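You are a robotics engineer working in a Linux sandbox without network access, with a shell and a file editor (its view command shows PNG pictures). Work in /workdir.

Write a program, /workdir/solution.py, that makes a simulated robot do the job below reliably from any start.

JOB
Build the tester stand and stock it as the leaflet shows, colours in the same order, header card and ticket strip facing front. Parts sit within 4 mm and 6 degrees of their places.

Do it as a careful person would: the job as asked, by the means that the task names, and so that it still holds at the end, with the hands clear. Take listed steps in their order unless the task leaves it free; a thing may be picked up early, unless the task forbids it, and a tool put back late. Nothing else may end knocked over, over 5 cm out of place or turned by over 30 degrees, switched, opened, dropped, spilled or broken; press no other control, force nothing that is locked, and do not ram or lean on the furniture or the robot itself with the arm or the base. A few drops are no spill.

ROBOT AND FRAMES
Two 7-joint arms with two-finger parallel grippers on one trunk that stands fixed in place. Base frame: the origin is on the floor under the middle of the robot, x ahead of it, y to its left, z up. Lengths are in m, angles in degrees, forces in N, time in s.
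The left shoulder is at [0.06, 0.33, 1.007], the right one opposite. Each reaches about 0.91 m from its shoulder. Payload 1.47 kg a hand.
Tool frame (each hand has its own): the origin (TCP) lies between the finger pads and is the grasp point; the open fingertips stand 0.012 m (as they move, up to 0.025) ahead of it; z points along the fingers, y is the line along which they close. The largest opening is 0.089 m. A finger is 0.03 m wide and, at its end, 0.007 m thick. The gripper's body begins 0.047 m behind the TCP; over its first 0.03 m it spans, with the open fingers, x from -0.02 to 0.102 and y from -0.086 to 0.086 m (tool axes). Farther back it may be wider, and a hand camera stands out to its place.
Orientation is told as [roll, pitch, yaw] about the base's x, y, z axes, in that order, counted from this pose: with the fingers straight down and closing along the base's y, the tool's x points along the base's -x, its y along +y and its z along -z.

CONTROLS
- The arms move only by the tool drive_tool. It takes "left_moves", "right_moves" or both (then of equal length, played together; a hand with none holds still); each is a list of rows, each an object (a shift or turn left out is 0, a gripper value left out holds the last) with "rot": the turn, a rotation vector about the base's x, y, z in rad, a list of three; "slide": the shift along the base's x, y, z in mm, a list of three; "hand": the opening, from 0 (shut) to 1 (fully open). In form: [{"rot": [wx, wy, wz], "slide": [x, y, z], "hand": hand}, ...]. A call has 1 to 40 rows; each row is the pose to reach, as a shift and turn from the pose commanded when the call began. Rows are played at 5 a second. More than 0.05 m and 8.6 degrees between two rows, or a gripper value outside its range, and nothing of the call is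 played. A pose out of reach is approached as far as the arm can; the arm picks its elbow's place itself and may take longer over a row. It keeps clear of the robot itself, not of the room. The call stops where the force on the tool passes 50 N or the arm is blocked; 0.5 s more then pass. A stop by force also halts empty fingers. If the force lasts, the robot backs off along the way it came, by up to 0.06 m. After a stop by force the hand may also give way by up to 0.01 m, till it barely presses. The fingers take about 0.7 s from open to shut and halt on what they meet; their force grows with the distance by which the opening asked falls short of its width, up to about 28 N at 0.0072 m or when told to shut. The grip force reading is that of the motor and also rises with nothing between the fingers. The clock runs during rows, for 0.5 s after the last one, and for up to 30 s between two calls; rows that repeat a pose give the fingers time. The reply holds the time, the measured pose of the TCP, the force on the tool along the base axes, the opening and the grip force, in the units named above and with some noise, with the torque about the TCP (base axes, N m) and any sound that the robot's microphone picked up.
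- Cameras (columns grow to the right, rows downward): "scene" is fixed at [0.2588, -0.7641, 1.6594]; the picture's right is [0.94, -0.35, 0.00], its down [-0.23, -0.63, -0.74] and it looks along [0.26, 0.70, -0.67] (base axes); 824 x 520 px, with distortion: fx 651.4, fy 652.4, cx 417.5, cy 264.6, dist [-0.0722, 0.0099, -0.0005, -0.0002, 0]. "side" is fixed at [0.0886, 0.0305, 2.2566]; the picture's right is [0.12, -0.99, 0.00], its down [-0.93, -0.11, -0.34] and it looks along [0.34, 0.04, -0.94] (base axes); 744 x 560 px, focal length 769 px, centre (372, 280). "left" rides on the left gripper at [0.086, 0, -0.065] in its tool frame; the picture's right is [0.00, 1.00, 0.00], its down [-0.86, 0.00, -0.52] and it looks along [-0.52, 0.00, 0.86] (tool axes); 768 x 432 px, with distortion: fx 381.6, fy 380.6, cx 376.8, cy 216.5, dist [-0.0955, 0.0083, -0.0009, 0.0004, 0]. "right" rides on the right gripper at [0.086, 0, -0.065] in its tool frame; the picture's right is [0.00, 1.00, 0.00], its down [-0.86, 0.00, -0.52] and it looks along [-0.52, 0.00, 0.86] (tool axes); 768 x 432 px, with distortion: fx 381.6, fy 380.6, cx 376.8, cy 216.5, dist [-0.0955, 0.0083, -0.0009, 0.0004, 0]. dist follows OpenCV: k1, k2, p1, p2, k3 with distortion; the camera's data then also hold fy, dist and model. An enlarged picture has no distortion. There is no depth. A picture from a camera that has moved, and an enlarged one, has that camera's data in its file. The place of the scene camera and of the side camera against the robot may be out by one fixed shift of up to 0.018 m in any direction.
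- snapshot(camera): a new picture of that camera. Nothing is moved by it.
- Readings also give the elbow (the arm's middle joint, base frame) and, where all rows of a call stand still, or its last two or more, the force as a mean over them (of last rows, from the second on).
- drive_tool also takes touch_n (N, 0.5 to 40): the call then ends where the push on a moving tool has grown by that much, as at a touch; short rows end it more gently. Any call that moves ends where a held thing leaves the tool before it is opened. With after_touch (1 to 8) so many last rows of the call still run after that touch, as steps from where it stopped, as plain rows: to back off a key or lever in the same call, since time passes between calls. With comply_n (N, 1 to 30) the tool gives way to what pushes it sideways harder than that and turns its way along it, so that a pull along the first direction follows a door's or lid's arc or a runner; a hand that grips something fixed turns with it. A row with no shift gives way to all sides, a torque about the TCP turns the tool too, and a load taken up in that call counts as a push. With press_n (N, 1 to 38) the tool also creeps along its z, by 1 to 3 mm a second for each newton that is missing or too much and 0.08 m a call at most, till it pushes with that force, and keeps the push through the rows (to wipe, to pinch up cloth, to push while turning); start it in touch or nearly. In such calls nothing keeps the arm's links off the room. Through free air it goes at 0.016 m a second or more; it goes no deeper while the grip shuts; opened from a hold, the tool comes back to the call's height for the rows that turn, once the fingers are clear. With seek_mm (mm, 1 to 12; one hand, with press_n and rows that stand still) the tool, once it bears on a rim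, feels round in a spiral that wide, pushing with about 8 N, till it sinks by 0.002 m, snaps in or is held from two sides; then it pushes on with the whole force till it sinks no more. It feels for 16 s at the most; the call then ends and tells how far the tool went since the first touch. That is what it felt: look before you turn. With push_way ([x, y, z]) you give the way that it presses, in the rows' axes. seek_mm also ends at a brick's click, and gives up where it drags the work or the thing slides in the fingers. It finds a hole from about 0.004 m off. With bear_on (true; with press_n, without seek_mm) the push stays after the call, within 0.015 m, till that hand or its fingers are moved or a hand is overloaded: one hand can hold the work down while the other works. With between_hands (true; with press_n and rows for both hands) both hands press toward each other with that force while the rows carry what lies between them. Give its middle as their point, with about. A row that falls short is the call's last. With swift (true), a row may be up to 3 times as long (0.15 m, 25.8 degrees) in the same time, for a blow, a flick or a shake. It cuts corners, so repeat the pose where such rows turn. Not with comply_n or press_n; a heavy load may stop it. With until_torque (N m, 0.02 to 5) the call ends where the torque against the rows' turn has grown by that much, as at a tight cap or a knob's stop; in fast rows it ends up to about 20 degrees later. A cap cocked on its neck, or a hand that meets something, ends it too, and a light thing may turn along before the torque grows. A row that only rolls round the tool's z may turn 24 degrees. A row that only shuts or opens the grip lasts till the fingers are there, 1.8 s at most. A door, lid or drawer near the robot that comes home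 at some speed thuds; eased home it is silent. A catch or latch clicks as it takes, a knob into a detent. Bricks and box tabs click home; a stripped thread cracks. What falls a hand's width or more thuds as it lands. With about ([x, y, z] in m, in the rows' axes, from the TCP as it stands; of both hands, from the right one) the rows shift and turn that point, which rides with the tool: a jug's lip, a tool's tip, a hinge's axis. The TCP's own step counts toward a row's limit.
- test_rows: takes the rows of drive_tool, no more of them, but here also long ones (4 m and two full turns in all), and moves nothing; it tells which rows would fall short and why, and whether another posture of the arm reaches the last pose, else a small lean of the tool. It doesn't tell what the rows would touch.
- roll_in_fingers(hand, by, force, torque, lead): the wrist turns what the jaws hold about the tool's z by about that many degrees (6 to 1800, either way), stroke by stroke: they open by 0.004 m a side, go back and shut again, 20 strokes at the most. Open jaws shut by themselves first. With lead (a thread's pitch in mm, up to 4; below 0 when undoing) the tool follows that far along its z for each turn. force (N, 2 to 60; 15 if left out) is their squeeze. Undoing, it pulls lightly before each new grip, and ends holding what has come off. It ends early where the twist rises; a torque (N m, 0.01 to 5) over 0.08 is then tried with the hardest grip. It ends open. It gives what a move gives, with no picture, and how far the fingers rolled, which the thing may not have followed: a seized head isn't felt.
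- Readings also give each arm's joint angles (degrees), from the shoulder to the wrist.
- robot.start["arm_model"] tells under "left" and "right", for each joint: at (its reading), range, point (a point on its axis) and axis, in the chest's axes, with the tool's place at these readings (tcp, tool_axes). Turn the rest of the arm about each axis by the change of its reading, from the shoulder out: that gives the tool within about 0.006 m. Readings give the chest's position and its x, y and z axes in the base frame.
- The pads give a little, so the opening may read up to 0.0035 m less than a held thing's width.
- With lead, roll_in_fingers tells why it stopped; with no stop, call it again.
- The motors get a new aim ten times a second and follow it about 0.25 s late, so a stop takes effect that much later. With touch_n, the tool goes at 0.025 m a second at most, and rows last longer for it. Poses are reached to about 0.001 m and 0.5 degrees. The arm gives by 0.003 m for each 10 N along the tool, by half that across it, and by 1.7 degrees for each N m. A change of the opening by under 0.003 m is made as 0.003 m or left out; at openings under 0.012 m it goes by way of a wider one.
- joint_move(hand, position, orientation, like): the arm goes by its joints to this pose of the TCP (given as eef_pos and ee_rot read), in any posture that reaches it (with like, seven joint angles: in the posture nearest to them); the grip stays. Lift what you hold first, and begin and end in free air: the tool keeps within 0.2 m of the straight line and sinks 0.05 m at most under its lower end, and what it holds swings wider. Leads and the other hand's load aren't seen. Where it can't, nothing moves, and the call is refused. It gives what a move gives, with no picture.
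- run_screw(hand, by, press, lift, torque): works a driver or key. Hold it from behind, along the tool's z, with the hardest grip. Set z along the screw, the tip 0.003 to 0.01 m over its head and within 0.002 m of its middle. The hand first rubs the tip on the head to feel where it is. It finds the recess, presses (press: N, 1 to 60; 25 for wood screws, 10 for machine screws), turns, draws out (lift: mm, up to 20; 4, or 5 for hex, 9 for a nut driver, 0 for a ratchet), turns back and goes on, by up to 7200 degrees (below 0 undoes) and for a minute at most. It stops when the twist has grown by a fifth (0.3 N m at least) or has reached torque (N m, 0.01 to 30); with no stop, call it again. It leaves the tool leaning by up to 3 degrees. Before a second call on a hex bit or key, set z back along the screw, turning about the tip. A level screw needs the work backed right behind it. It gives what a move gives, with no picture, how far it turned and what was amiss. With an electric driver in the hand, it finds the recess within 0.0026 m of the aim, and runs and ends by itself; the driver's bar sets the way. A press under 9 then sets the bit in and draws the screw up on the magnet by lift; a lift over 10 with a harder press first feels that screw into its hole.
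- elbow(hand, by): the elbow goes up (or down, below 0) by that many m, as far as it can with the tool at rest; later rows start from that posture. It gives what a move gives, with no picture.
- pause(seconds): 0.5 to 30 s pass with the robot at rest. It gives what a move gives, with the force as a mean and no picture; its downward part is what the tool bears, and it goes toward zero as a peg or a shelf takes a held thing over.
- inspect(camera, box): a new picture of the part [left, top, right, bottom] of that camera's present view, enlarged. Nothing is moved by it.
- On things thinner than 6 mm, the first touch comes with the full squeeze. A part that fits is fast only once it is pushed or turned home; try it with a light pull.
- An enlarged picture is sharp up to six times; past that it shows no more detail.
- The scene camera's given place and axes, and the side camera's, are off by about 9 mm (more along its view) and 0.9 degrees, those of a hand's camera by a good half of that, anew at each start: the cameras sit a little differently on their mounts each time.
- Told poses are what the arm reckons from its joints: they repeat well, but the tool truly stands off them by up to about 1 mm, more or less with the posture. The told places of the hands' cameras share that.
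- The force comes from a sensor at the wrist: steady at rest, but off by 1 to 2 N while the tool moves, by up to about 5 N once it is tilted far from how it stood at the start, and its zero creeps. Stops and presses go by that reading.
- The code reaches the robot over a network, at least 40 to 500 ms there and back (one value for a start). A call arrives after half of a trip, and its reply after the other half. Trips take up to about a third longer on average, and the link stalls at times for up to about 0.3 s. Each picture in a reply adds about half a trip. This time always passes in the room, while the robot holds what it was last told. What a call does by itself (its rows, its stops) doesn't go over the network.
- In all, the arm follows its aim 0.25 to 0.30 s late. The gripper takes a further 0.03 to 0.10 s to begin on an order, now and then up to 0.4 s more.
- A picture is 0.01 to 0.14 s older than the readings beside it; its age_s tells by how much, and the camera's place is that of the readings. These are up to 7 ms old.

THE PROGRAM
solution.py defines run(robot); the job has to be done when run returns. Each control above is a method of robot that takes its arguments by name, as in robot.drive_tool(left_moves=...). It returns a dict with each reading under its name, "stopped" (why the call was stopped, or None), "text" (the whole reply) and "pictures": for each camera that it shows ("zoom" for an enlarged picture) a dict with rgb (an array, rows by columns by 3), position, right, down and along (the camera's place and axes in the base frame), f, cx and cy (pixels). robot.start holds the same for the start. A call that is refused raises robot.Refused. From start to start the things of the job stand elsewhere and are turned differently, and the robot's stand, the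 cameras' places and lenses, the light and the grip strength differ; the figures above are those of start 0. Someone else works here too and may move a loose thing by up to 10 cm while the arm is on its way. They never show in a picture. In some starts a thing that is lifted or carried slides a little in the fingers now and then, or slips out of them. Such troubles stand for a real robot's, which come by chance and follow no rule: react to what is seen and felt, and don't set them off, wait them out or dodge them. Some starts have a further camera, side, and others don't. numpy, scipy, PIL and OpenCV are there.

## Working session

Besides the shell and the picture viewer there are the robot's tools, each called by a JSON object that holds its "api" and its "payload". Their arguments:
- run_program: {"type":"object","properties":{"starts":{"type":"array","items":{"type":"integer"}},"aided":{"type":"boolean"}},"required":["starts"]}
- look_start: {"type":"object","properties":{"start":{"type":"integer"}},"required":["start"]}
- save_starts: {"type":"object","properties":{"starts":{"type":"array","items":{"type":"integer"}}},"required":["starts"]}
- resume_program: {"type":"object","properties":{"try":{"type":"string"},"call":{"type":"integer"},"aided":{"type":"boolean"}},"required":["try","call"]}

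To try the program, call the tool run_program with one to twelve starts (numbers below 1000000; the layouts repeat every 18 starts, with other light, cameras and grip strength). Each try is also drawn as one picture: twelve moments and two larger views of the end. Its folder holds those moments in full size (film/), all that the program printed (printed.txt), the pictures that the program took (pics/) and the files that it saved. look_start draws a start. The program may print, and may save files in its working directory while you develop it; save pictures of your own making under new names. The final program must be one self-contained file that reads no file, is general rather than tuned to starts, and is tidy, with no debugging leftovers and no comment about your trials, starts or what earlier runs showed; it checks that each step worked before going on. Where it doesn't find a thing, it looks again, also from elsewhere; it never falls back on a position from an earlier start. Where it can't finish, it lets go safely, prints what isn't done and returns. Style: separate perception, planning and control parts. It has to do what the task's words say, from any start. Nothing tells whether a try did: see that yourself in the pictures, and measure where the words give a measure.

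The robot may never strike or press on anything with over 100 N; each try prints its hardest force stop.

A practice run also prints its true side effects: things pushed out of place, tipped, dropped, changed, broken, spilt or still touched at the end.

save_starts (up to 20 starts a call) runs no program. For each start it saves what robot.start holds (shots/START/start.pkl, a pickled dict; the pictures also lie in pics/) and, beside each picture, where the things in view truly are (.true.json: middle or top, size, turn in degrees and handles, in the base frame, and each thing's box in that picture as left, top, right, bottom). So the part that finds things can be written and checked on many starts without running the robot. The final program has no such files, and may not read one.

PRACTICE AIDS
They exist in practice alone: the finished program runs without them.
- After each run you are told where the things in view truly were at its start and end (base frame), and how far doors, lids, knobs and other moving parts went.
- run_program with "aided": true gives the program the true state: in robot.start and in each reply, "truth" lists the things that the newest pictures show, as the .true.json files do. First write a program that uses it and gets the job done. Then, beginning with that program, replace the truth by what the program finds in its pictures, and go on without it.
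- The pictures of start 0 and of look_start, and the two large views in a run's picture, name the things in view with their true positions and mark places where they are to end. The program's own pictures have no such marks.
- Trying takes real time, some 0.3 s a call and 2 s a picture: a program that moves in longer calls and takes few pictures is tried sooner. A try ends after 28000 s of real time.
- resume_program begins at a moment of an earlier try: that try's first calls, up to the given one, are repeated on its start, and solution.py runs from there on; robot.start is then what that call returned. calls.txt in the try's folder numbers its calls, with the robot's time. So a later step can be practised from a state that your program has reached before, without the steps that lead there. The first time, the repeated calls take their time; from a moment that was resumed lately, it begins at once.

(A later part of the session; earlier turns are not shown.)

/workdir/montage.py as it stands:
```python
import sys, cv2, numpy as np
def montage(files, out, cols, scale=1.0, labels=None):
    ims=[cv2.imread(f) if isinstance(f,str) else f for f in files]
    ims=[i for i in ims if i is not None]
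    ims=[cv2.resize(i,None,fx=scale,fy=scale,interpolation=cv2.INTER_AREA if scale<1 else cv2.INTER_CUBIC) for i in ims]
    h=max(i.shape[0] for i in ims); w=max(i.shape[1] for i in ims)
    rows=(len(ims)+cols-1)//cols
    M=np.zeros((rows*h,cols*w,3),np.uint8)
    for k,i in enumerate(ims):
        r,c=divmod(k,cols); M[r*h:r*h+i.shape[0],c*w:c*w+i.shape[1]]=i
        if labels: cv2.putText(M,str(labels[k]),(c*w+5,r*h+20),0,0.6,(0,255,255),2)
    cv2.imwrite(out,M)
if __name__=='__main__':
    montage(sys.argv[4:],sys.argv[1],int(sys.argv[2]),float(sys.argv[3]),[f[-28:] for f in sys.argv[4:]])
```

View /workdir/view/m1.png

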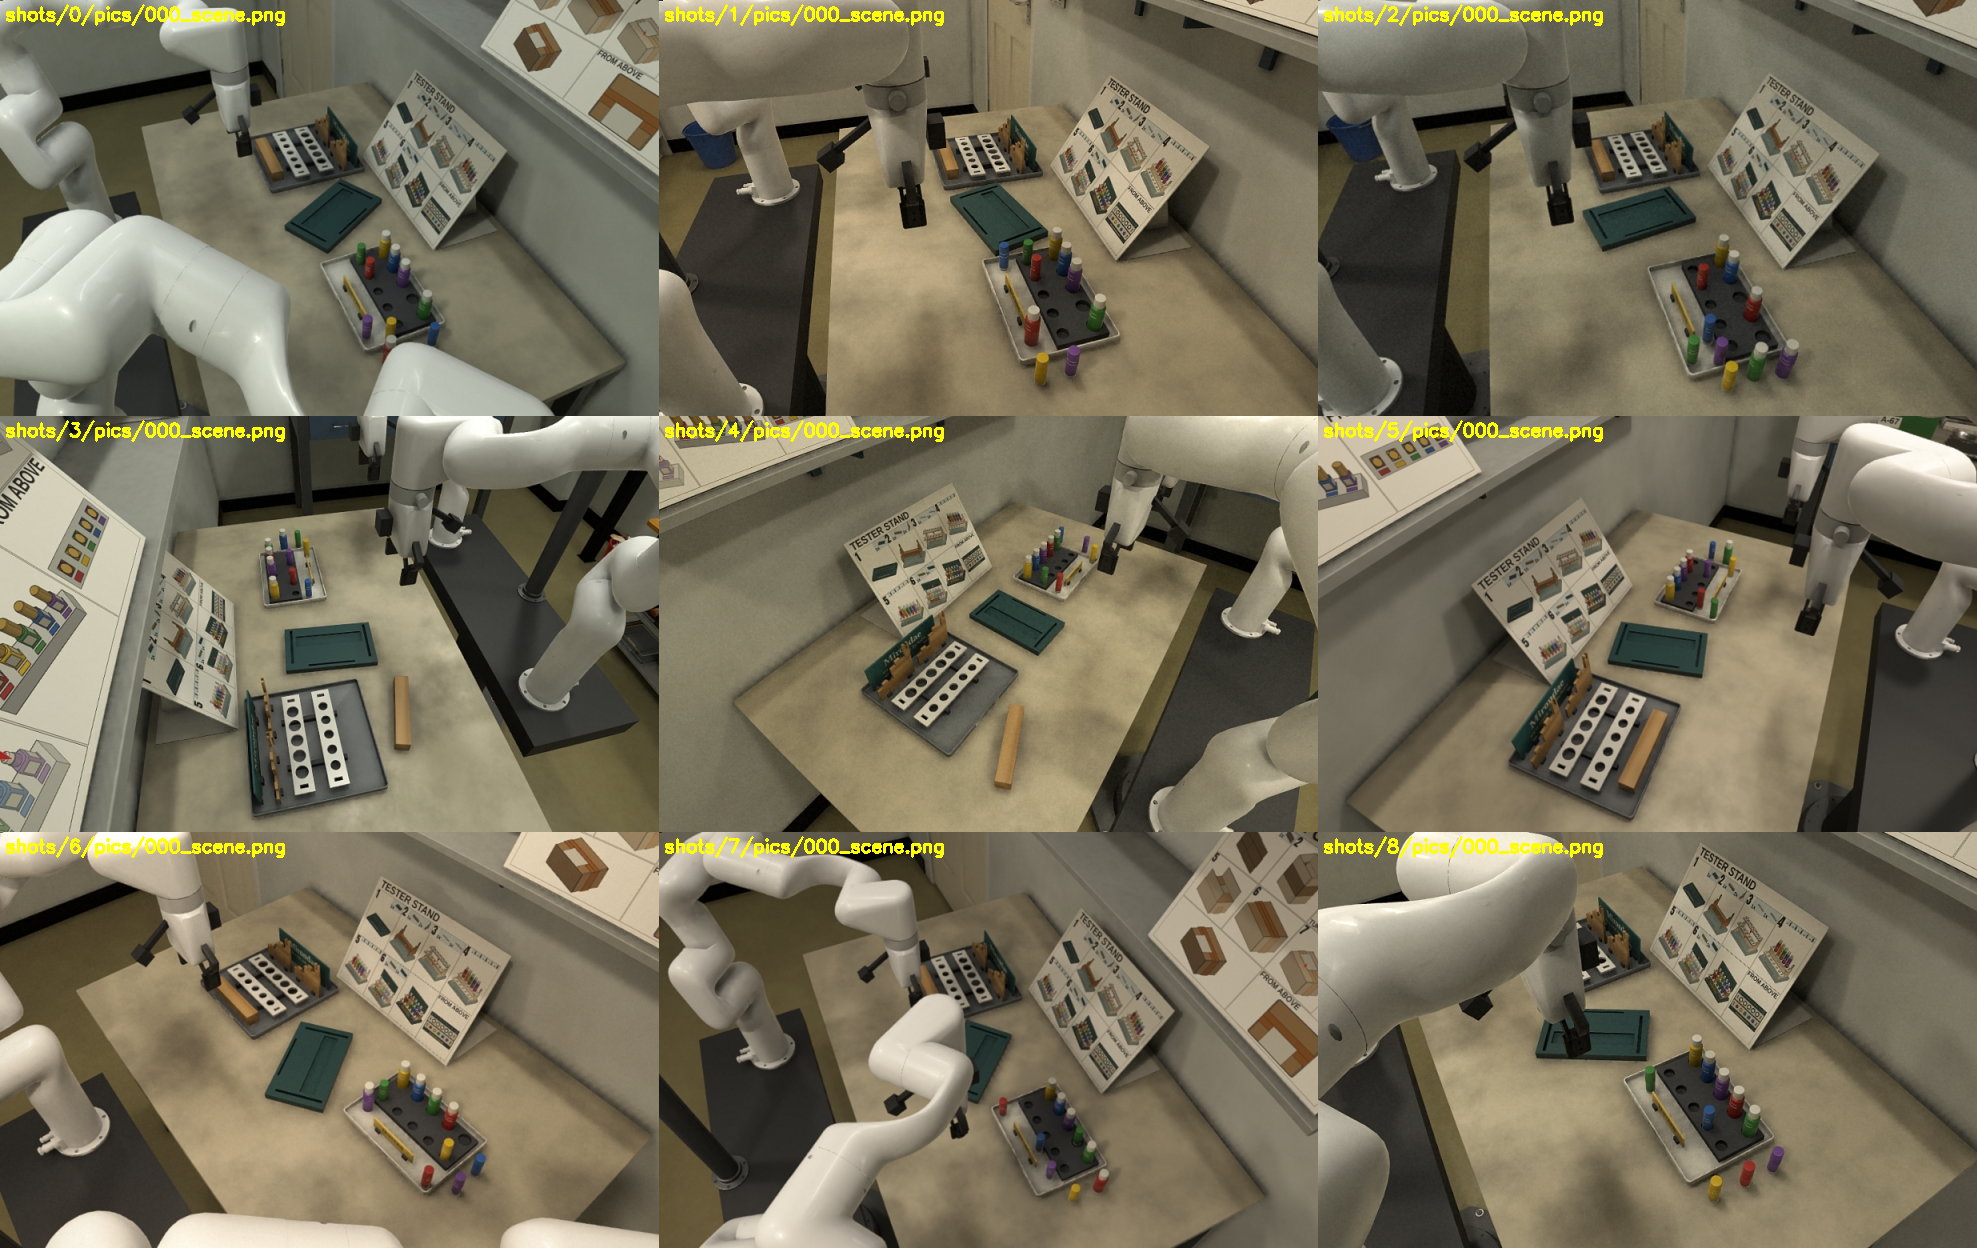

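View /workdir/view/m2.png

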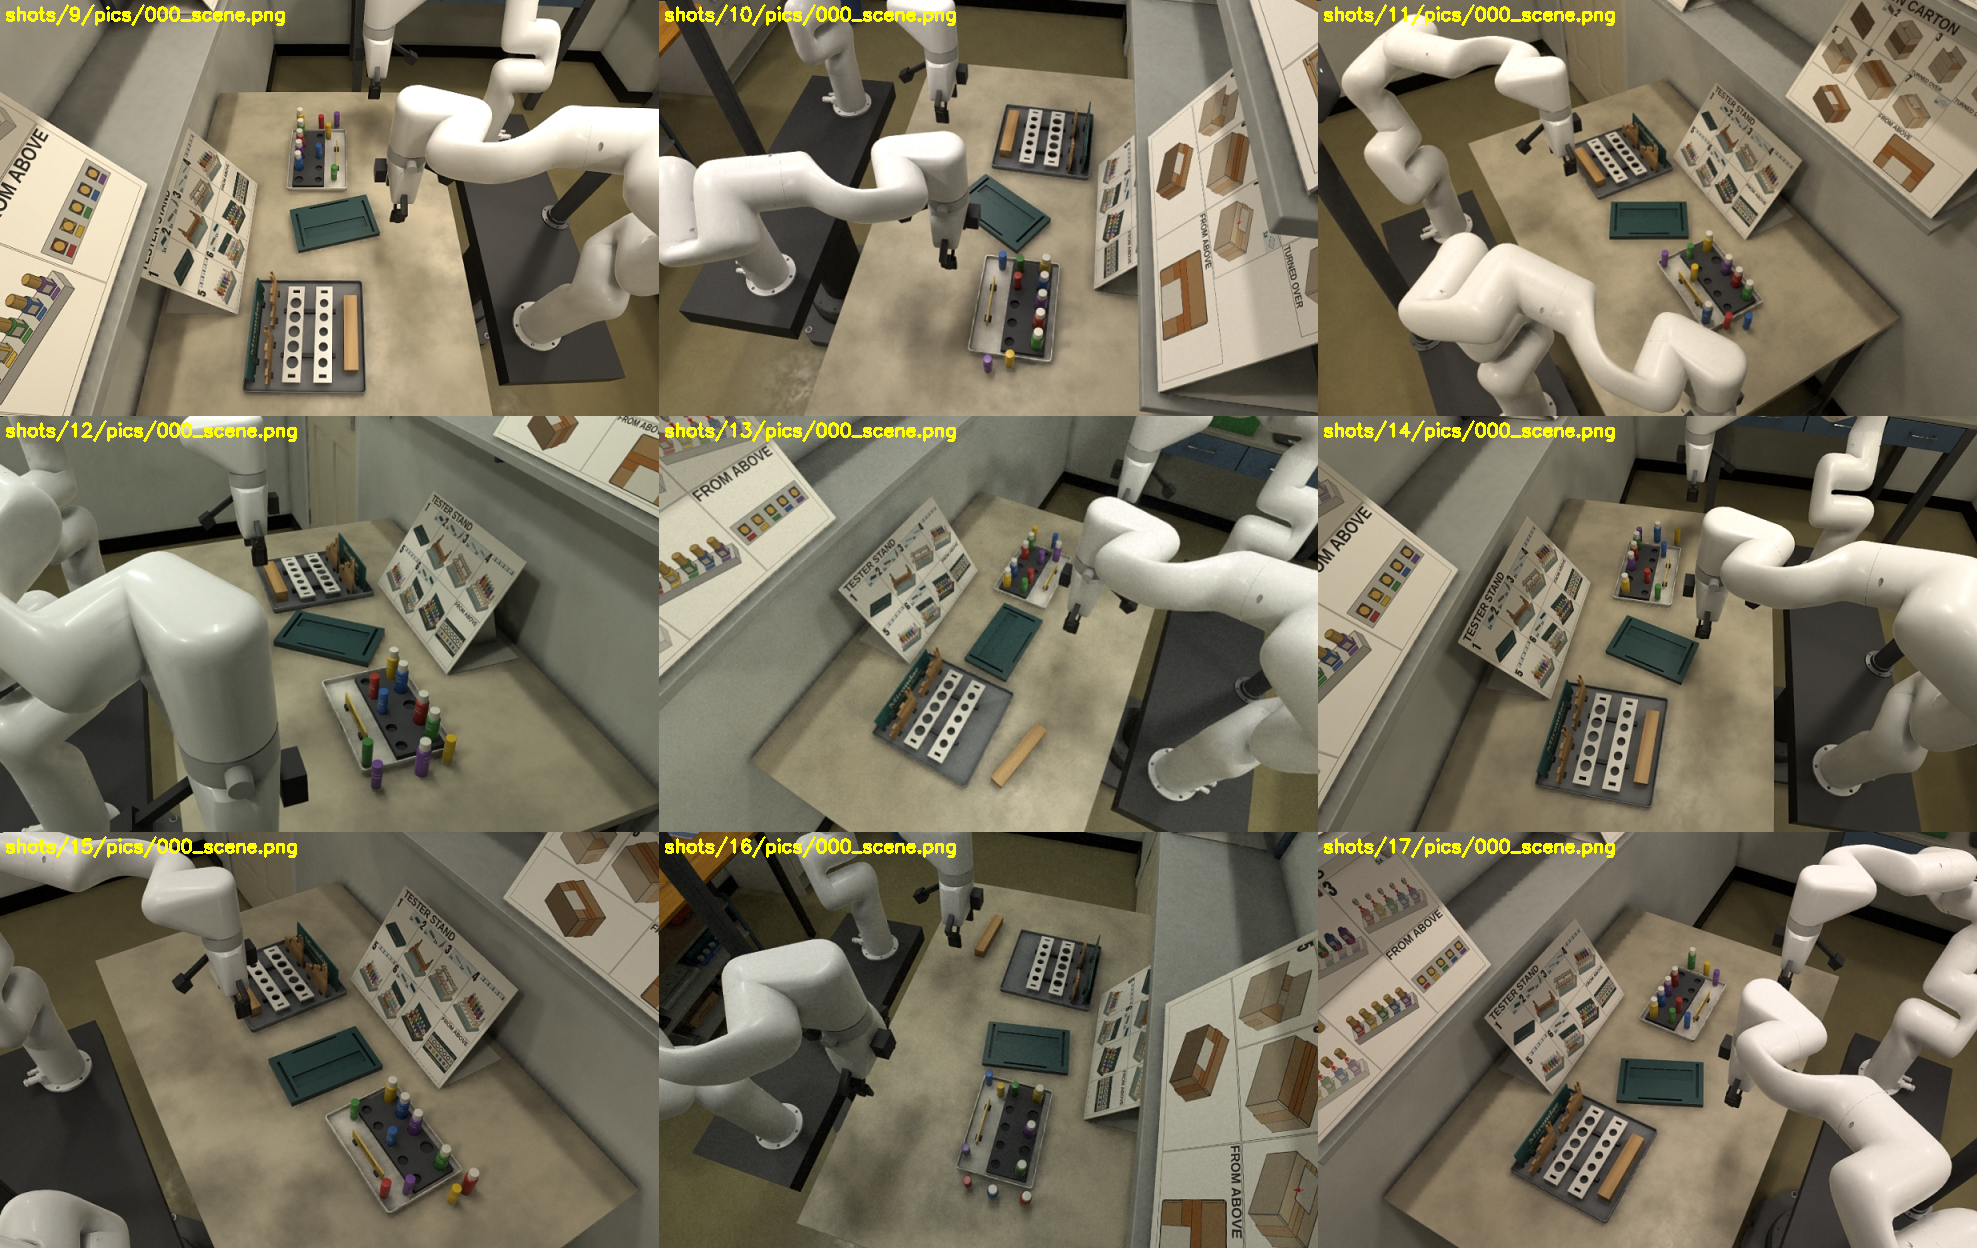

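```bash
cd /workdir; python3 montage.py view/m1.png 3 0.8 shots/{0,1,2,3,4,5,6,7,8}/pics/000_side.png;  python3 montage.py view/m2.png 3 0.8 shots/{9,10,11,12,13,14,15,16,17}/pics/000_side.png
python3 - <<'E'
import json,glob,pickle
for s in range(18):
    th={}
    for f in glob.glob(f'shots/{s}/pics/*.true.json'):
        for t in json.load(open(f))['things']:
            th[(t['name'],tuple(t['centre']))]=t
    d=pickle.load(open(f'shots/{s}/start.pkl','rb'))
    print('---',s,d['left_eef_pos'],d['left_ee_rot'],d['right_eef_pos'],d['right_ee_rot'],d['chest position'], d['pictures']['scene']['position'],d['pictures']['side']['position'])
    print('   ','; '.join(f"{k[0]} {th[k]['centre']} {th[k]['yaw']}" for k in sorted(th) if k[0] in('stand plinth','riser block','header card','ticket strip')), len(th))
E
```

```text
--- 0 [0.425, 0.183, 1.0246] [0.0, 0.0, 0.0] [0.449, -0.6693, 1.0206] [0.0, 0.0, 0.0] [0.0001, -0.0001, 1.0069] [ 0.2588 -0.7641  1.6594] [0.0886 0.0305 2.2566]
    header card [0.781, 0.441, 0.784] -91.0; riser block [0.551, 0.443, 0.76] -91.0; stand plinth [0.645, 0.16, 0.749] 31.0; ticket strip [0.576, -0.125, 0.76] -90.0 16
--- 1 [0.4313, 0.1669, 0.9947] [0.0, 0.0, 0.1] [0.4006, -0.2314, 1.0346] [0.0, 0.0, 0.0] [-0.0001, 0.0001, 1.007] [ 0.3816 -0.7265  1.3616] [0.2968 0.037  1.7824]
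    header card [0.769, 0.352, 0.784] -90.0; riser block [0.54, 0.352, 0.76] -90.0; stand plinth [0.61, 0.063, 0.749] -76.0; ticket strip [0.57, -0.219, 0.76] -89.0 16
--- 2 [0.3889, 0.0479, 1.0549] [-0.2, -0.1, 0.1] [0.4353, -0.2847, 1.041] [-0.1, 0.1, 0.0] [-0.0, 0.0, 1.0071] [ 0.4275 -0.8061  1.3965] [0.4293 0.1088 1.7841]
    header card [0.811, 0.247, 0.784] -89.0; riser block [0.582, 0.242, 0.76] -89.0; stand plinth [0.623, -0.019, 0.749] 9.0; ticket strip [0.626, -0.325, 0.76] -90.0 16
--- 3 [0.4342, 0.1603, 1.0715] [0.0, -0.1, 0.0] [0.3934, -0.244, 1.078] [0.0, 0.0, 0.0] [0.0, -0.0001, 1.007] [0.6712 0.6982 1.5338] [ 0.342  -0.0462  1.7953]
    header card [0.782, 0.348, 0.784] -89.0; riser block [0.439, 0.319, 0.756] 74.0; stand plinth [0.569, 0.09, 0.749] 175.0; ticket strip [0.576, -0.225, 0.76] -90.0 16
--- 4 [0.3797, 0.0967, 1.0881] [0.0, 0.0, 0.0] [0.3924, -0.2455, 1.0663] [-0.1, 0.0, 0.1] [0.0001, -0.0, 1.0072] [0.226  0.706  1.4776] [0.377  0.1377 1.8325]
    header card [0.769, 0.352, 0.784] -90.0; riser block [0.415, 0.393, 0.756] 114.0; stand plinth [0.616, 0.059, 0.749] -2.0; ticket strip [0.576, -0.225, 0.76] -90.0 16
--- 5 [0.3817, 0.088, 1.0838] [0.0, 0.0, 0.1] [0.4802, -0.3149, 1.0373] [0.0, 0.0, 0.0] [0.0003, 0.0, 1.007] [0.4134 0.635  1.5132] [0.2767 0.3447 2.0728]
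    header card [0.825, 0.297, 0.784] -87.0; riser block [0.596, 0.283, 0.76] -87.0; stand plinth [0.692, 0.007, 0.749] -165.0; ticket strip [0.626, -0.275, 0.76] -90.0 16
--- 6 [0.392, 0.2462, 1.0854] [0.0, -0.2, 0.1] [0.3835, -0.5662, 1.0588] [0.0, 0.0, 0.0] [-0.0, -0.0001, 1.0069] [ 0.1358 -0.4989  1.7173] [ 0.6453 -0.0633  1.9534]
    header card [0.769, 0.452, 0.784] -90.0; riser block [0.54, 0.452, 0.76] -90.0; stand plinth [0.571, 0.157, 0.749] -147.0; ticket strip [0.576, -0.125, 0.76] -90.0 16
--- 7 [0.4396, 0.1439, 1.011] [0.0, 0.0, 0.0] [0.3926, -0.2435, 1.0755] [0.0, 0.0, 0.2] [0.0001, -0.0, 1.0071] [ 0.2711 -0.721   1.888 ] [0.3912 0.1214 1.8119]
    header card [0.772, 0.353, 0.784] -91.0; riser block [0.542, 0.358, 0.76] -91.0; stand plinth [0.56, 0.068, 0.749] -137.0; ticket strip [0.576, -0.225, 0.76] -90.0 16
--- 8 [0.4344, 0.1602, 1.0601] [0.0, 0.0, 0.1] [0.4209, -0.1931, 1.0872] [-0.1, 0.0, 0.0] [0.0001, 0.0001, 1.007] [ 0.3126 -0.6131  1.5025] [0.3095 0.1645 1.7843]
    header card [0.769, 0.352, 0.784] -90.0; riser block [0.54, 0.352, 0.76] -90.0; stand plinth [0.557, 0.072, 0.749] 147.0; ticket strip [0.575, -0.21, 0.76] -92.0 16
--- 9 [0.4475, 0.1172, 1.004] [0.0, 0.0, 0.0] [0.4764, -0.2621, 1.0205] [0.0, 0.0, 0.0] [-0.0003, 0.0001, 1.0071] [0.5796 0.5734 1.6408] [ 0.3743 -0.4634  1.6407]
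    header card [0.771, 0.345, 0.784] -90.0; riser block [0.542, 0.345, 0.76] -90.0; stand plinth [0.584, 0.024, 0.749] 14.0; ticket strip [0.576, -0.225, 0.76] -90.0 16
--- 10 [0.4597, 0.054, 1.021] [0.0, 0.0, 0.0] [0.5559, -0.3391, 1.0076] [0.0, -0.1, -0.1] [-0.0001, 0.0001, 1.0068] [ 0.7288 -0.8987  1.8573] [0.4295 0.1314 1.7876]
    header card [0.826, 0.243, 0.784] -91.0; riser block [0.597, 0.249, 0.76] -91.0; stand plinth [0.609, -0.047, 0.749] -34.0; ticket strip [0.626, -0.325, 0.76] -90.0 16
--- 11 [0.3769, 0.1049, 1.0705] [0.0, 0.0, 0.0] [0.3276, -0.628, 1.0365] [0.0, 0.0, 0.0] [-0.0001, -0.0001, 1.007] [ 0.0857 -0.8494  1.963 ] [0.2307 0.0447 1.8917]
    header card [0.769, 0.352, 0.784] -90.0; riser block [0.54, 0.352, 0.76] -90.0; stand plinth [0.605, 0.059, 0.749] -29.0; ticket strip [0.576, -0.225, 0.76] -90.0 16
--- 12 [0.4547, 0.0856, 1.0016] [0.0, 0.0, 0.0] [0.3162, -0.6377, 1.0537] [-0.1, 0.0, -0.1] [-0.0001, 0.0001, 1.0069] [ 0.305  -0.9119  1.4989] [0.1654 0.2747 2.21  ]
    header card [0.769, 0.352, 0.784] -90.0; riser block [0.54, 0.352, 0.76] -90.0; stand plinth [0.612, 0.062, 0.749] -38.0; ticket strip [0.576, -0.225, 0.76] -90.0 16
--- 13 [0.4258, 0.1821, 1.0171] [0.1, 0.1, 0.1] [0.4281, -0.1761, 1.063] [0.0, -0.1, 0.0] [0.0002, -0.0, 1.007] [0.3866 0.6729 1.6235] [0.375  0.0838 1.8002]
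    header card [0.769, 0.452, 0.784] -90.0; riser block [0.425, 0.46, 0.756] -104.0; stand plinth [0.608, 0.168, 0.749] -93.0; ticket strip [0.576, -0.125, 0.76] -90.0 16
--- 14 [0.451, 0.1031, 0.9957] [0.0, 0.1, 0.2] [0.5226, -0.331, 1.0235] [0.0, -0.1, 0.0] [0.0001, -0.0001, 1.0071] [0.5023 0.5854 1.6407] [0.1767 0.3018 2.0878]
    header card [0.769, 0.352, 0.784] -90.0; riser block [0.54, 0.352, 0.76] -90.0; stand plinth [0.574, 0.066, 0.749] 165.0; ticket strip [0.576, -0.225, 0.76] -90.0 16
--- 15 [0.4492, 0.1106, 0.9992] [0.0, 0.0, 0.1] [0.3159, -0.6375, 1.0397] [0.3, -0.1, 0.0] [-0.0002, 0.0, 1.0071] [ 0.2572 -0.6279  1.7545] [0.2574 0.0928 1.9027]
    header card [0.769, 0.352, 0.784] -90.0; riser block [0.54, 0.352, 0.76] -90.0; stand plinth [0.618, 0.034, 0.749] 177.0; ticket strip [0.576, -0.225, 0.76] -90.0 16
--- 16 [0.4209, 0.1926, 1.0339] [0.0, -0.1, 0.0] [0.4002, -0.2332, 1.0907] [0.0, -0.1, 0.0] [-0.0001, -0.0001, 1.0069] [ 0.6859 -0.4571  1.6777] [0.3741 0.123  1.8409]
    header card [0.772, 0.383, 0.784] -91.0; riser block [0.413, 0.465, 0.756] 83.0; stand plinth [0.635, 0.071, 0.749] 8.0; ticket strip [0.576, -0.175, 0.76] -90.0 16
--- 17 [0.3835, 0.0788, 1.0663] [0.0, 0.0, 0.0] [0.3902, -0.2486, 1.0862] [0.0, 0.0, 0.1] [0.0001, -0.0, 1.0068] [0.302  0.6317 1.9189] [ 0.3025 -0.2151  1.7568]
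    header card [0.819, 0.252, 0.784] -90.0; riser block [0.59, 0.252, 0.76] -90.0; stand plinth [0.618, -0.023, 0.749] -156.0; ticket strip [0.626, -0.325, 0.76] -90.0 16
```

View /workdir/view/m1.png

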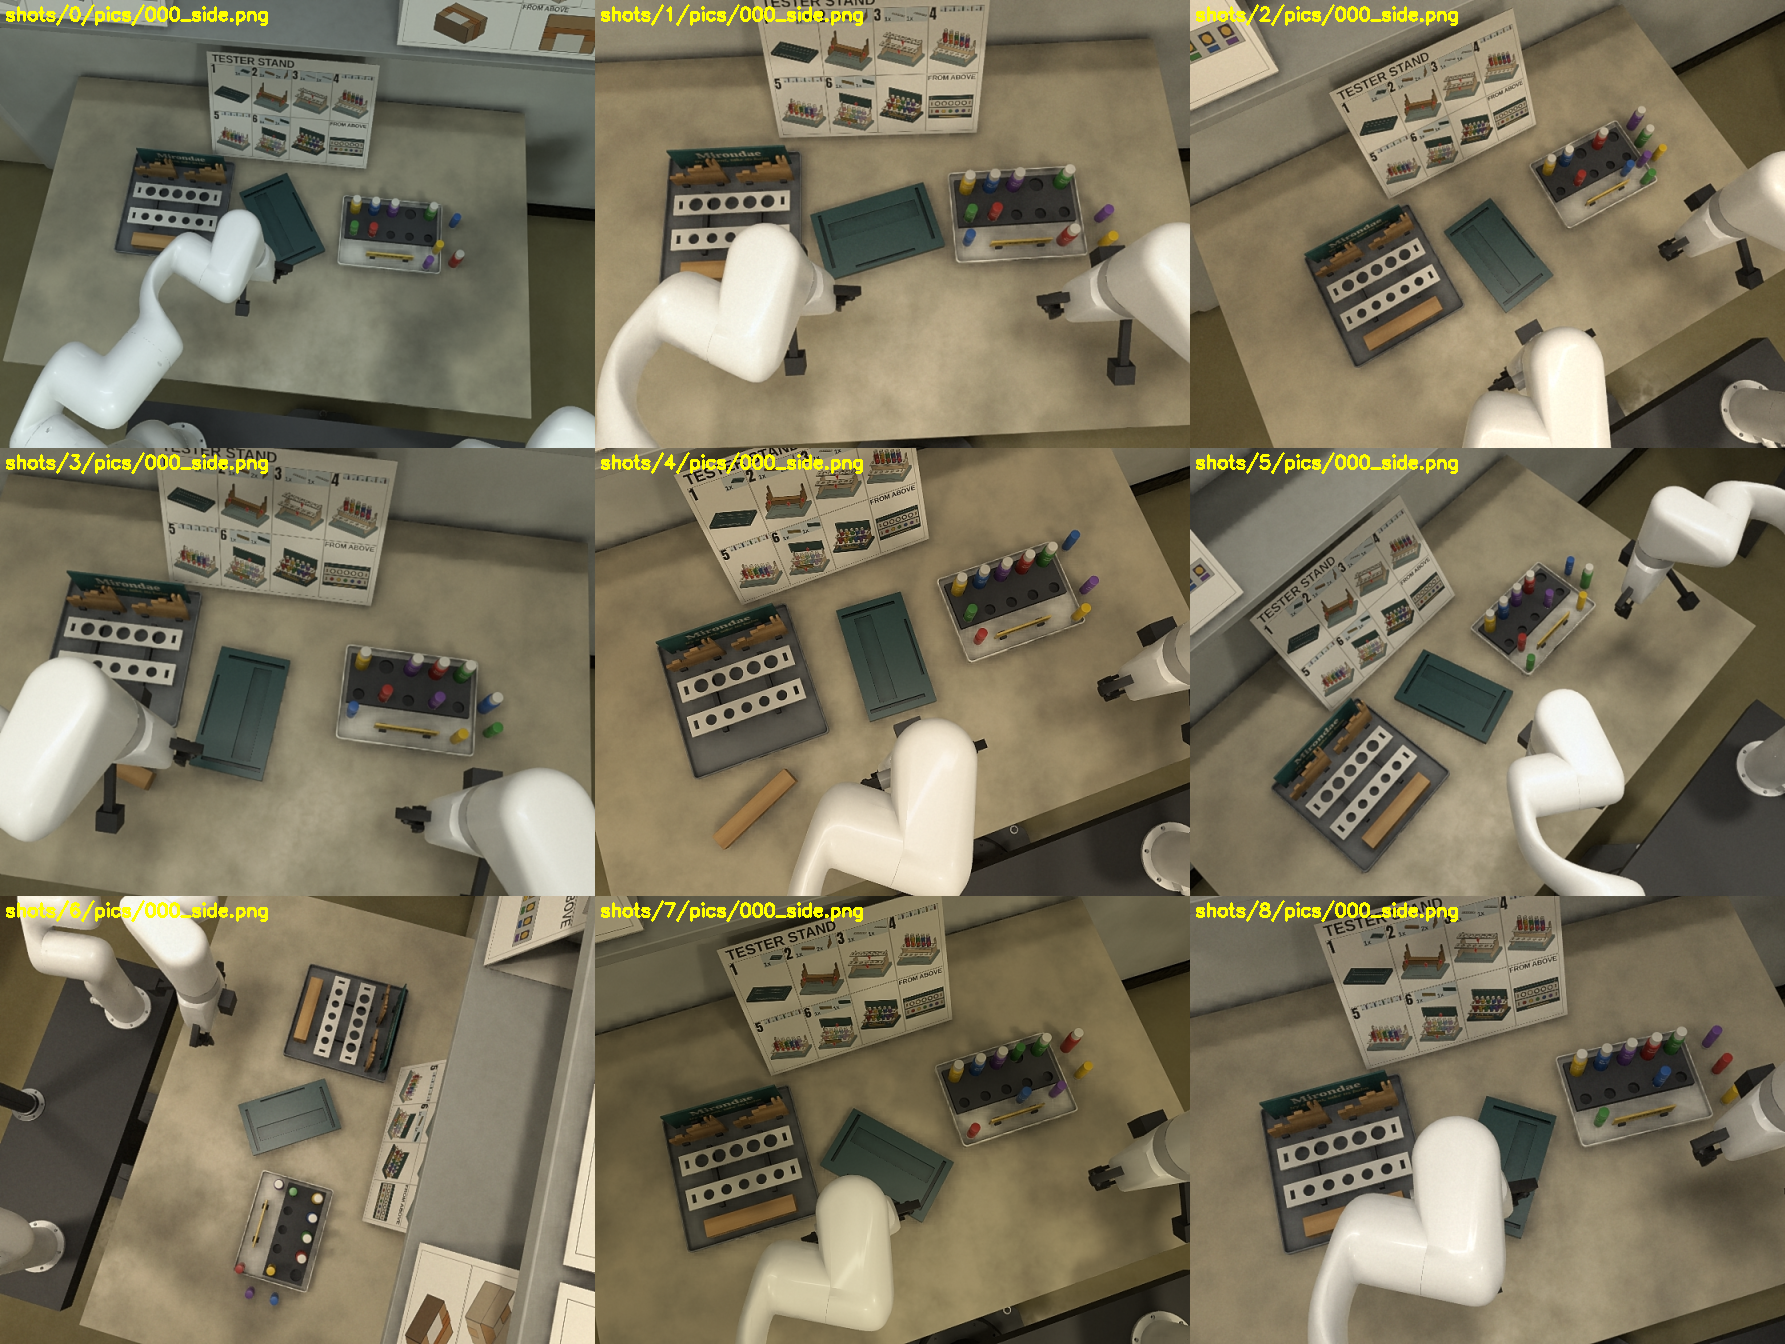

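```bash
cd /workdir; cat > solution.py <<'E'
import numpy as np, cv2, os, pickle, time
from scipy.spatial.transform import Rotation as Rot
R0=np.diag([-1.,1,-1])
def RR(rpy): return Rot.from_euler('xyz',rpy,degrees=True).as_matrix()@R0
def run(robot):
    print(os.getcwd(), dir(robot))
    st={'r':robot.start}
    def pose(h): return np.array(st['r'][h+'_eef_pos']),RR(st['r'][h+'_ee_rot'])
    def go(h,p,rpy,hand=None):
        p0,Ra=pose(h); d=np.array(p)-p0; w=Rot.from_matrix(RR(rpy)@Ra.T).as_rotvec()
        n=int(max(1,np.ceil(np.linalg.norm(d)/0.04),np.ceil(np.degrees(np.linalg.norm(w))/7)))
        rows=[dict(slide=list(d*1000*k/n),rot=list(w*k/n)) for k in range(1,n+1)]
        rows+= [dict(rows[-1])]*2
        if hand is not None:
            for r in rows: r['hand']=hand
        t=time.time()
        st['r']=robot.drive_tool(**{h+'_moves':rows})
        print(time.time()-t, list(st['r']['pictures']), st['r']['text'])
    t=time.time()
    r=robot.inspect(camera='side',box=[250,55,480,215]); print(time.time()-t, r['text'], {k:v for k,v in r['pictures']['zoom'].items() if k!='rgb'}, r['pictures']['zoom']['rgb'].shape)
    go('left',[0.62,0.16,1.0],[0,-25,0])
    r=robot.snapshot(camera='left')
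    r=robot.inspect(camera='left',box=[200,50,560,300])
    print({k:v for k,v in r['pictures']['zoom'].items() if k!='rgb'}, r['pictures']['zoom']['rgb'].shape)
    go('left',[0.62,0.16,0.95],[0,20,0])
    r=robot.snapshot(camera='left')
    go('left',[0.62,0.44,0.95],[0,0,0])
    r=robot.snapshot(camera='left')
E
```

```text
(no output)
```

{"api": "run_program", "payload": {"starts": [0], "aided": true}}

```text
start 0: the program ran to its end; ended at 8 s after 8 calls; force stops 0; side effects: none; picture: runs/002_start0/film.png
truly, at the start (base frame, m): stand plinth middle [0.645, 0.16, 0.749], turned 31.0 degrees; stand side middle [0.744, 0.507, 0.8], turned -91.0 degrees; stand side middle [0.742, 0.375, 0.8], turned -91.0 degrees; riser block middle [0.551, 0.443, 0.76], turned -91.0 degrees; small-hole shelf middle [0.617, 0.442, 0.763], turned -91.0 degrees; large-hole shelf middle [0.689, 0.442, 0.763], turned -91.0 degrees; header card middle [0.781, 0.441, 0.784], turned -91.0 degrees; ticket strip middle [0.576, -0.125, 0.76], turned -90.0 degrees; red tester bottle middle [0.579, -0.289, 0.783], turned -32.0 degrees; red lip balm middle [0.634, -0.077, 0.78], turned -90.0 degrees; yellow tester bottle middle [0.696, -0.029, 0.789], turned -90.0 degrees; yellow lip balm middle [0.604, -0.242, 0.778], turned 13.0 degrees; green tester bottle middle [0.696, -0.221, 0.789], turned -90.0 degrees; green lip balm middle [0.634, -0.029, 0.78], turned -90.0 degrees; blue tester bottle middle [0.696, -0.077, 0.789], turned -90.0 degrees; blue lip balm middle [0.682, -0.283, 0.774], turned 51.0 degrees
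truly, at the end (base frame, m): stand plinth middle [0.645, 0.16, 0.749], turned 31.0 degrees; stand side middle [0.744, 0.507, 0.8], turned -91.0 degrees; stand side middle [0.742, 0.375, 0.8], turned -91.0 degrees; riser block middle [0.551, 0.443, 0.76], turned -91.0 degrees; small-hole shelf middle [0.617, 0.442, 0.763], turned -91.0 degrees; large-hole shelf middle [0.689, 0.442, 0.763], turned -91.0 degrees; header card middle [0.781, 0.441, 0.784], turned -91.0 degrees; ticket strip middle [0.576, -0.125, 0.76], turned -90.0 degrees; red tester bottle middle [0.579, -0.289, 0.783], turned -32.0 degrees; red lip balm middle [0.634, -0.077, 0.78], turned -90.0 degrees; yellow tester bottle middle [0.696, -0.029, 0.789], turned -90.0 degrees; yellow lip balm middle [0.604, -0.242, 0.778], turned 13.0 degrees; green tester bottle middle [0.696, -0.221, 0.789], turned -90.0 degrees; green lip balm middle [0.634, -0.029, 0.78], turned -90.0 degrees; blue tester bottle middle [0.696, -0.077, 0.789], turned -90.0 degrees; blue lip balm middle [0.682, -0.283, 0.774], turned 51.0 degrees
.9, 113.6, -10.0, 37.5, -154.7]
left_elbow: [0.1328, 0.2969, 1.2939]
right_eef_pos: [0.4489, -0.6694, 1.0206]
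right_ee_rot: [0.0, 0.0, 0.0]
right_wrist_force: [0.2, -0.1, 0.1]
right_mean force: [-0.06, 0.03, 0.01]
right_torque: [0.01, 0.03, 0.0]
right_width: 0.0888
right_gripper_force: 0.1
right_joint angles: [-13.9, 8.4, -29.3, 99.1, 4.3, 73.6, 135.8]
right_elbow: [0.1389, -0.3761, 1.29]
left joints allow a turn about the tool's z of: [20.0, -330.0]
chest position: [0.0001, -0.0001, 1.0069]
chest axes: [[1.0, 0.0, 0.0], [0.0, 1.0, 0.0], [0.0, 0.0, 1.0]]
{'position': array([0.5146, 0.1605, 1.0223]), 'right': array([0.0038, 1.    , 0.0021]), 'down': array([ 0.5576, -0.004 ,  0.8301]), 'along': array([ 0.8301, -0.002 , -0.5576]), 'f': 638.7, 'cx': 378.3, 'cy': 290.9, 'age_s': 0.053} (435, 768, 3)
0.5611796379089355 [] t: 4.8
left_eef_pos: [0.6193, 0.1598, 0.9506]
left_ee_rot: [0.0, 20.1, 0.1]
left_wrist_force: [0.0, -0.2, -0.3]
left_mean force: [-0.22, -0.34, 0.01]
left_torque: [0.03, 0.03, -0.01]
left_width: 0.0888
left_gripper_force: 0.1
left_joint angles: [20.2, 45.6, -11.0, 52.3, 11.9, 102.4, -168.3]
left_elbow: [0.2941, 0.255, 1.175]
right_eef_pos: [0.449, -0.6693, 1.0206]
right_ee_rot: [0.0, 0.0, 0.0]
right_wrist_force: [-0.1, -0.3, 0.2]
right_mean force: [-0.15, -0.15, 0.07]
right_torque: [0.04, -0.01, 0.0]
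right_width: 0.0888
right_gripper_force: 0.0
right_joint angles: [-13.9, 8.4, -29.3, 99.1, 4.3, 73.6, 135.8]
right_elbow: [0.1389, -0.3761, 1.29]
left joints allow a turn about the tool's z of: [10.0, -360.0]
chest position: [0.0001, -0.0001, 1.0069]
chest axes: [[1.0, 0.0, 0.0], [0.0, 1.0, 0.0], [0.0, 0.0, 1.0]]
0.6574156284332275 [] t: 7.5
left_eef_pos: [0.6202, 0.4402, 0.9495]
left_ee_rot: [0.1, -0.2, -0.2]
left_wrist_force: [-0.1, 0.1, -0.1]
left_mean force: [-0.02, 0.5, 0.12]
left_torque: [-0.02, 0.0, 0.0]
left_width: 0.0888
left_gripper_force: 0.0
left_joint angles: [-53.2, 29.4, 52.9, 93.0, -24.8, 69.9, -175.5]
left_elbow: [0.1959, 0.4421, 1.247]
right_eef_pos: [0.449, -0.6695, 1.0205]
right_ee_rot: [0.0, 0.0, 0.0]
right_wrist_force: [-0.3, 0.0, 0.1]
right_mean force: [-0.11, -0.08, 0.24]
right_torque: [-0.01, -0.04, -0.01]
right_width: 0.0888
right_gripper_force: 0.1
right_joint angles: [-13.9, 8.5, -29.4, 99.1, 4.3, 73.6, 135.7]
right_elbow: [0.1399, -0.376, 1.2898]
left joints allow a turn about the tool's z of: [20.0, -360.0]
chest position: [0.0001, -0.0001, 1.0069]
chest axes: [[1.0, 0.0001, 0.0], [-0.0001, 1.0, 0.0], [0.0, 0.0, 1.0]]
```

```bash
cd /workdir; ls -R runs/002_start0; head -40 runs/002_start0/printed.txt; cat runs/002_start0/calls.txt
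```

```text
runs/002_start0:
calls.txt
film
film.png
pics
printed.txt
solution.py

runs/002_start0/film:
00_0s.png
01_0s.png
02_0s.png
03_8s.png
04_8s.png
05_8s.png
06_8s.png
07_8s.png
08_8s.png
09_8s.png
10_8s.png
11_8s.png

runs/002_start0/pics:
000_left.json
000_left.png
000_right.json
000_right.png
000_scene.json
000_scene.png
000_side.json
000_side.png
001_zoom.json
001_zoom.png
003_left.json
003_left.png
004_zoom.json
004_zoom.png
006_left.json
006_left.png
009_left.json
009_left.png
/workdir/runs/002_start0 ['Refused', '__class__', '__delattr__', '__dict__', '__dir__', '__doc__', '__eq__', '__firstlineno__', '__format__', '__ge__', '__getattr__', '__getattribute__', '__getstate__', '__gt__', '__hash__', '__init__', '__init_subclass__', '__le__', '__lt__', '__module__', '__ne__', '__new__', '__reduce__', '__reduce_ex__', '__repr__', '__setattr__', '__sizeof__', '__static_attributes__', '__str__', '__subclasshook__', '__weakref__', '_answer', '_n', 'start']
0.5025770664215088 3.23 times; it has an f, cx and cy of its own {'position': array([0.0886, 0.0305, 2.2566]), 'right': array([ 0.1158, -0.9933,  0.    ]), 'down': array([-0.9343, -0.1089, -0.3393]), 'along': array([ 0.337 ,  0.0393, -0.9407]), 'f': 2488.5, 'cx': 394.6, 'cy': 749.0, 'age_s': 0.096} (560, 744, 3)
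0.48717236518859863 [] t: 2.2
left_eef_pos: [0.6205, 0.1598, 1.0]
left_ee_rot: [0.0, -25.0, -0.1]
left_wrist_force: [-0.4, 0.4, 0.2]
left_mean force: [0.4, 0.11, 0.35]
left_torque: [-0.08, -0.04, -0.03]
left_width: 0.0888
left_gripper_force: 0.0
left_joint angles: [35.3, 5.7, -16.9, 113.6, -10.0, 37.5, -154.7]
left_elbow: [0.1328, 0.2969, 1.2939]
right_eef_pos: [0.4489, -0.6694, 1.0206]
right_ee_rot: [0.0, 0.0, 0.0]
right_wrist_force: [0.2, -0.1, 0.1]
right_mean force: [-0.06, 0.03, 0.01]
right_torque: [0.01, 0.03, 0.0]
right_width: 0.0888
right_gripper_force: 0.1
right_joint angles: [-13.9, 8.4, -29.3, 99.1, 4.3, 73.6, 135.8]
right_elbow: [0.1389, -0.3761, 1.29]
left joints allow a turn about the tool's z of: [20.0, -330.0]
chest position: [0.0001, -0.0001, 1.0069]
chest axes: [[1.0, 0.0, 0.0], [0.0, 1.0, 0.0], [0.0, 0.0, 1.0]]
{'position': array([0.5146, 0.1605, 1.0223]), 'right': array([0.0038, 1.    , 0.0021]), 'down': array([ 0.5576, -0.004 ,  0.8301]), 'along': array([ 0.8301, -0.002 , -0.5576]), 'f': 638.7, 'cx': 378.3, 'cy': 290.9, 'age_s': 0.053} (435, 768, 3)
0.5611796379089355 [] t: 4.8
left_eef_pos: [0.6193, 0.1598, 0.9506]
left_ee_rot: [0.0, 20.1, 0.1]
left_wrist_force: [0.0, -0.2, -0.3]
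left_mean force: [-0.22, -0.34, 0.01]
left_torque: [0.03, 0.03, -0.01]
left_width: 0.0888
left_gripper_force: 0.1
left_joint angles: [20.2, 45.6, -11.0, 52.3, 11.9, 102.4, -168.3]
left_elbow: [0.2941, 0.255, 1.175]
right_eef_pos: [0.449, -0.6693, 1.0206]
right_ee_rot: [0.0, 0.0, 0.0]
right_wrist_force: [-0.1, -0.3, 0.2]
right_mean force: [-0.15, -0.15, 0.07]
right_torque: [0.04, -0.01, 0.0]
1 0.1 s inspect
2 2.2 s drive_tool
3 2.2 s snapshot
4 2.4 s inspect
5 4.8 s drive_tool
6 4.9 s snapshot
7 7.5 s drive_tool
8 7.6 s snapshot
```

View /workdir/runs/002_start0/pics/001_zoom.png

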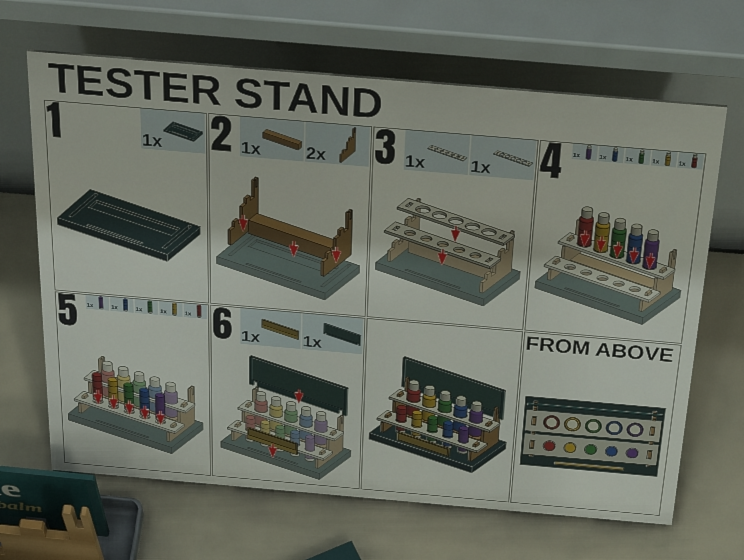

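```bash
cd /workdir; python3 montage.py view/m1.png 2 1 runs/002_start0/pics/{003_left,004_zoom,006_left,009_left}.png
```

```text
(no output)
```

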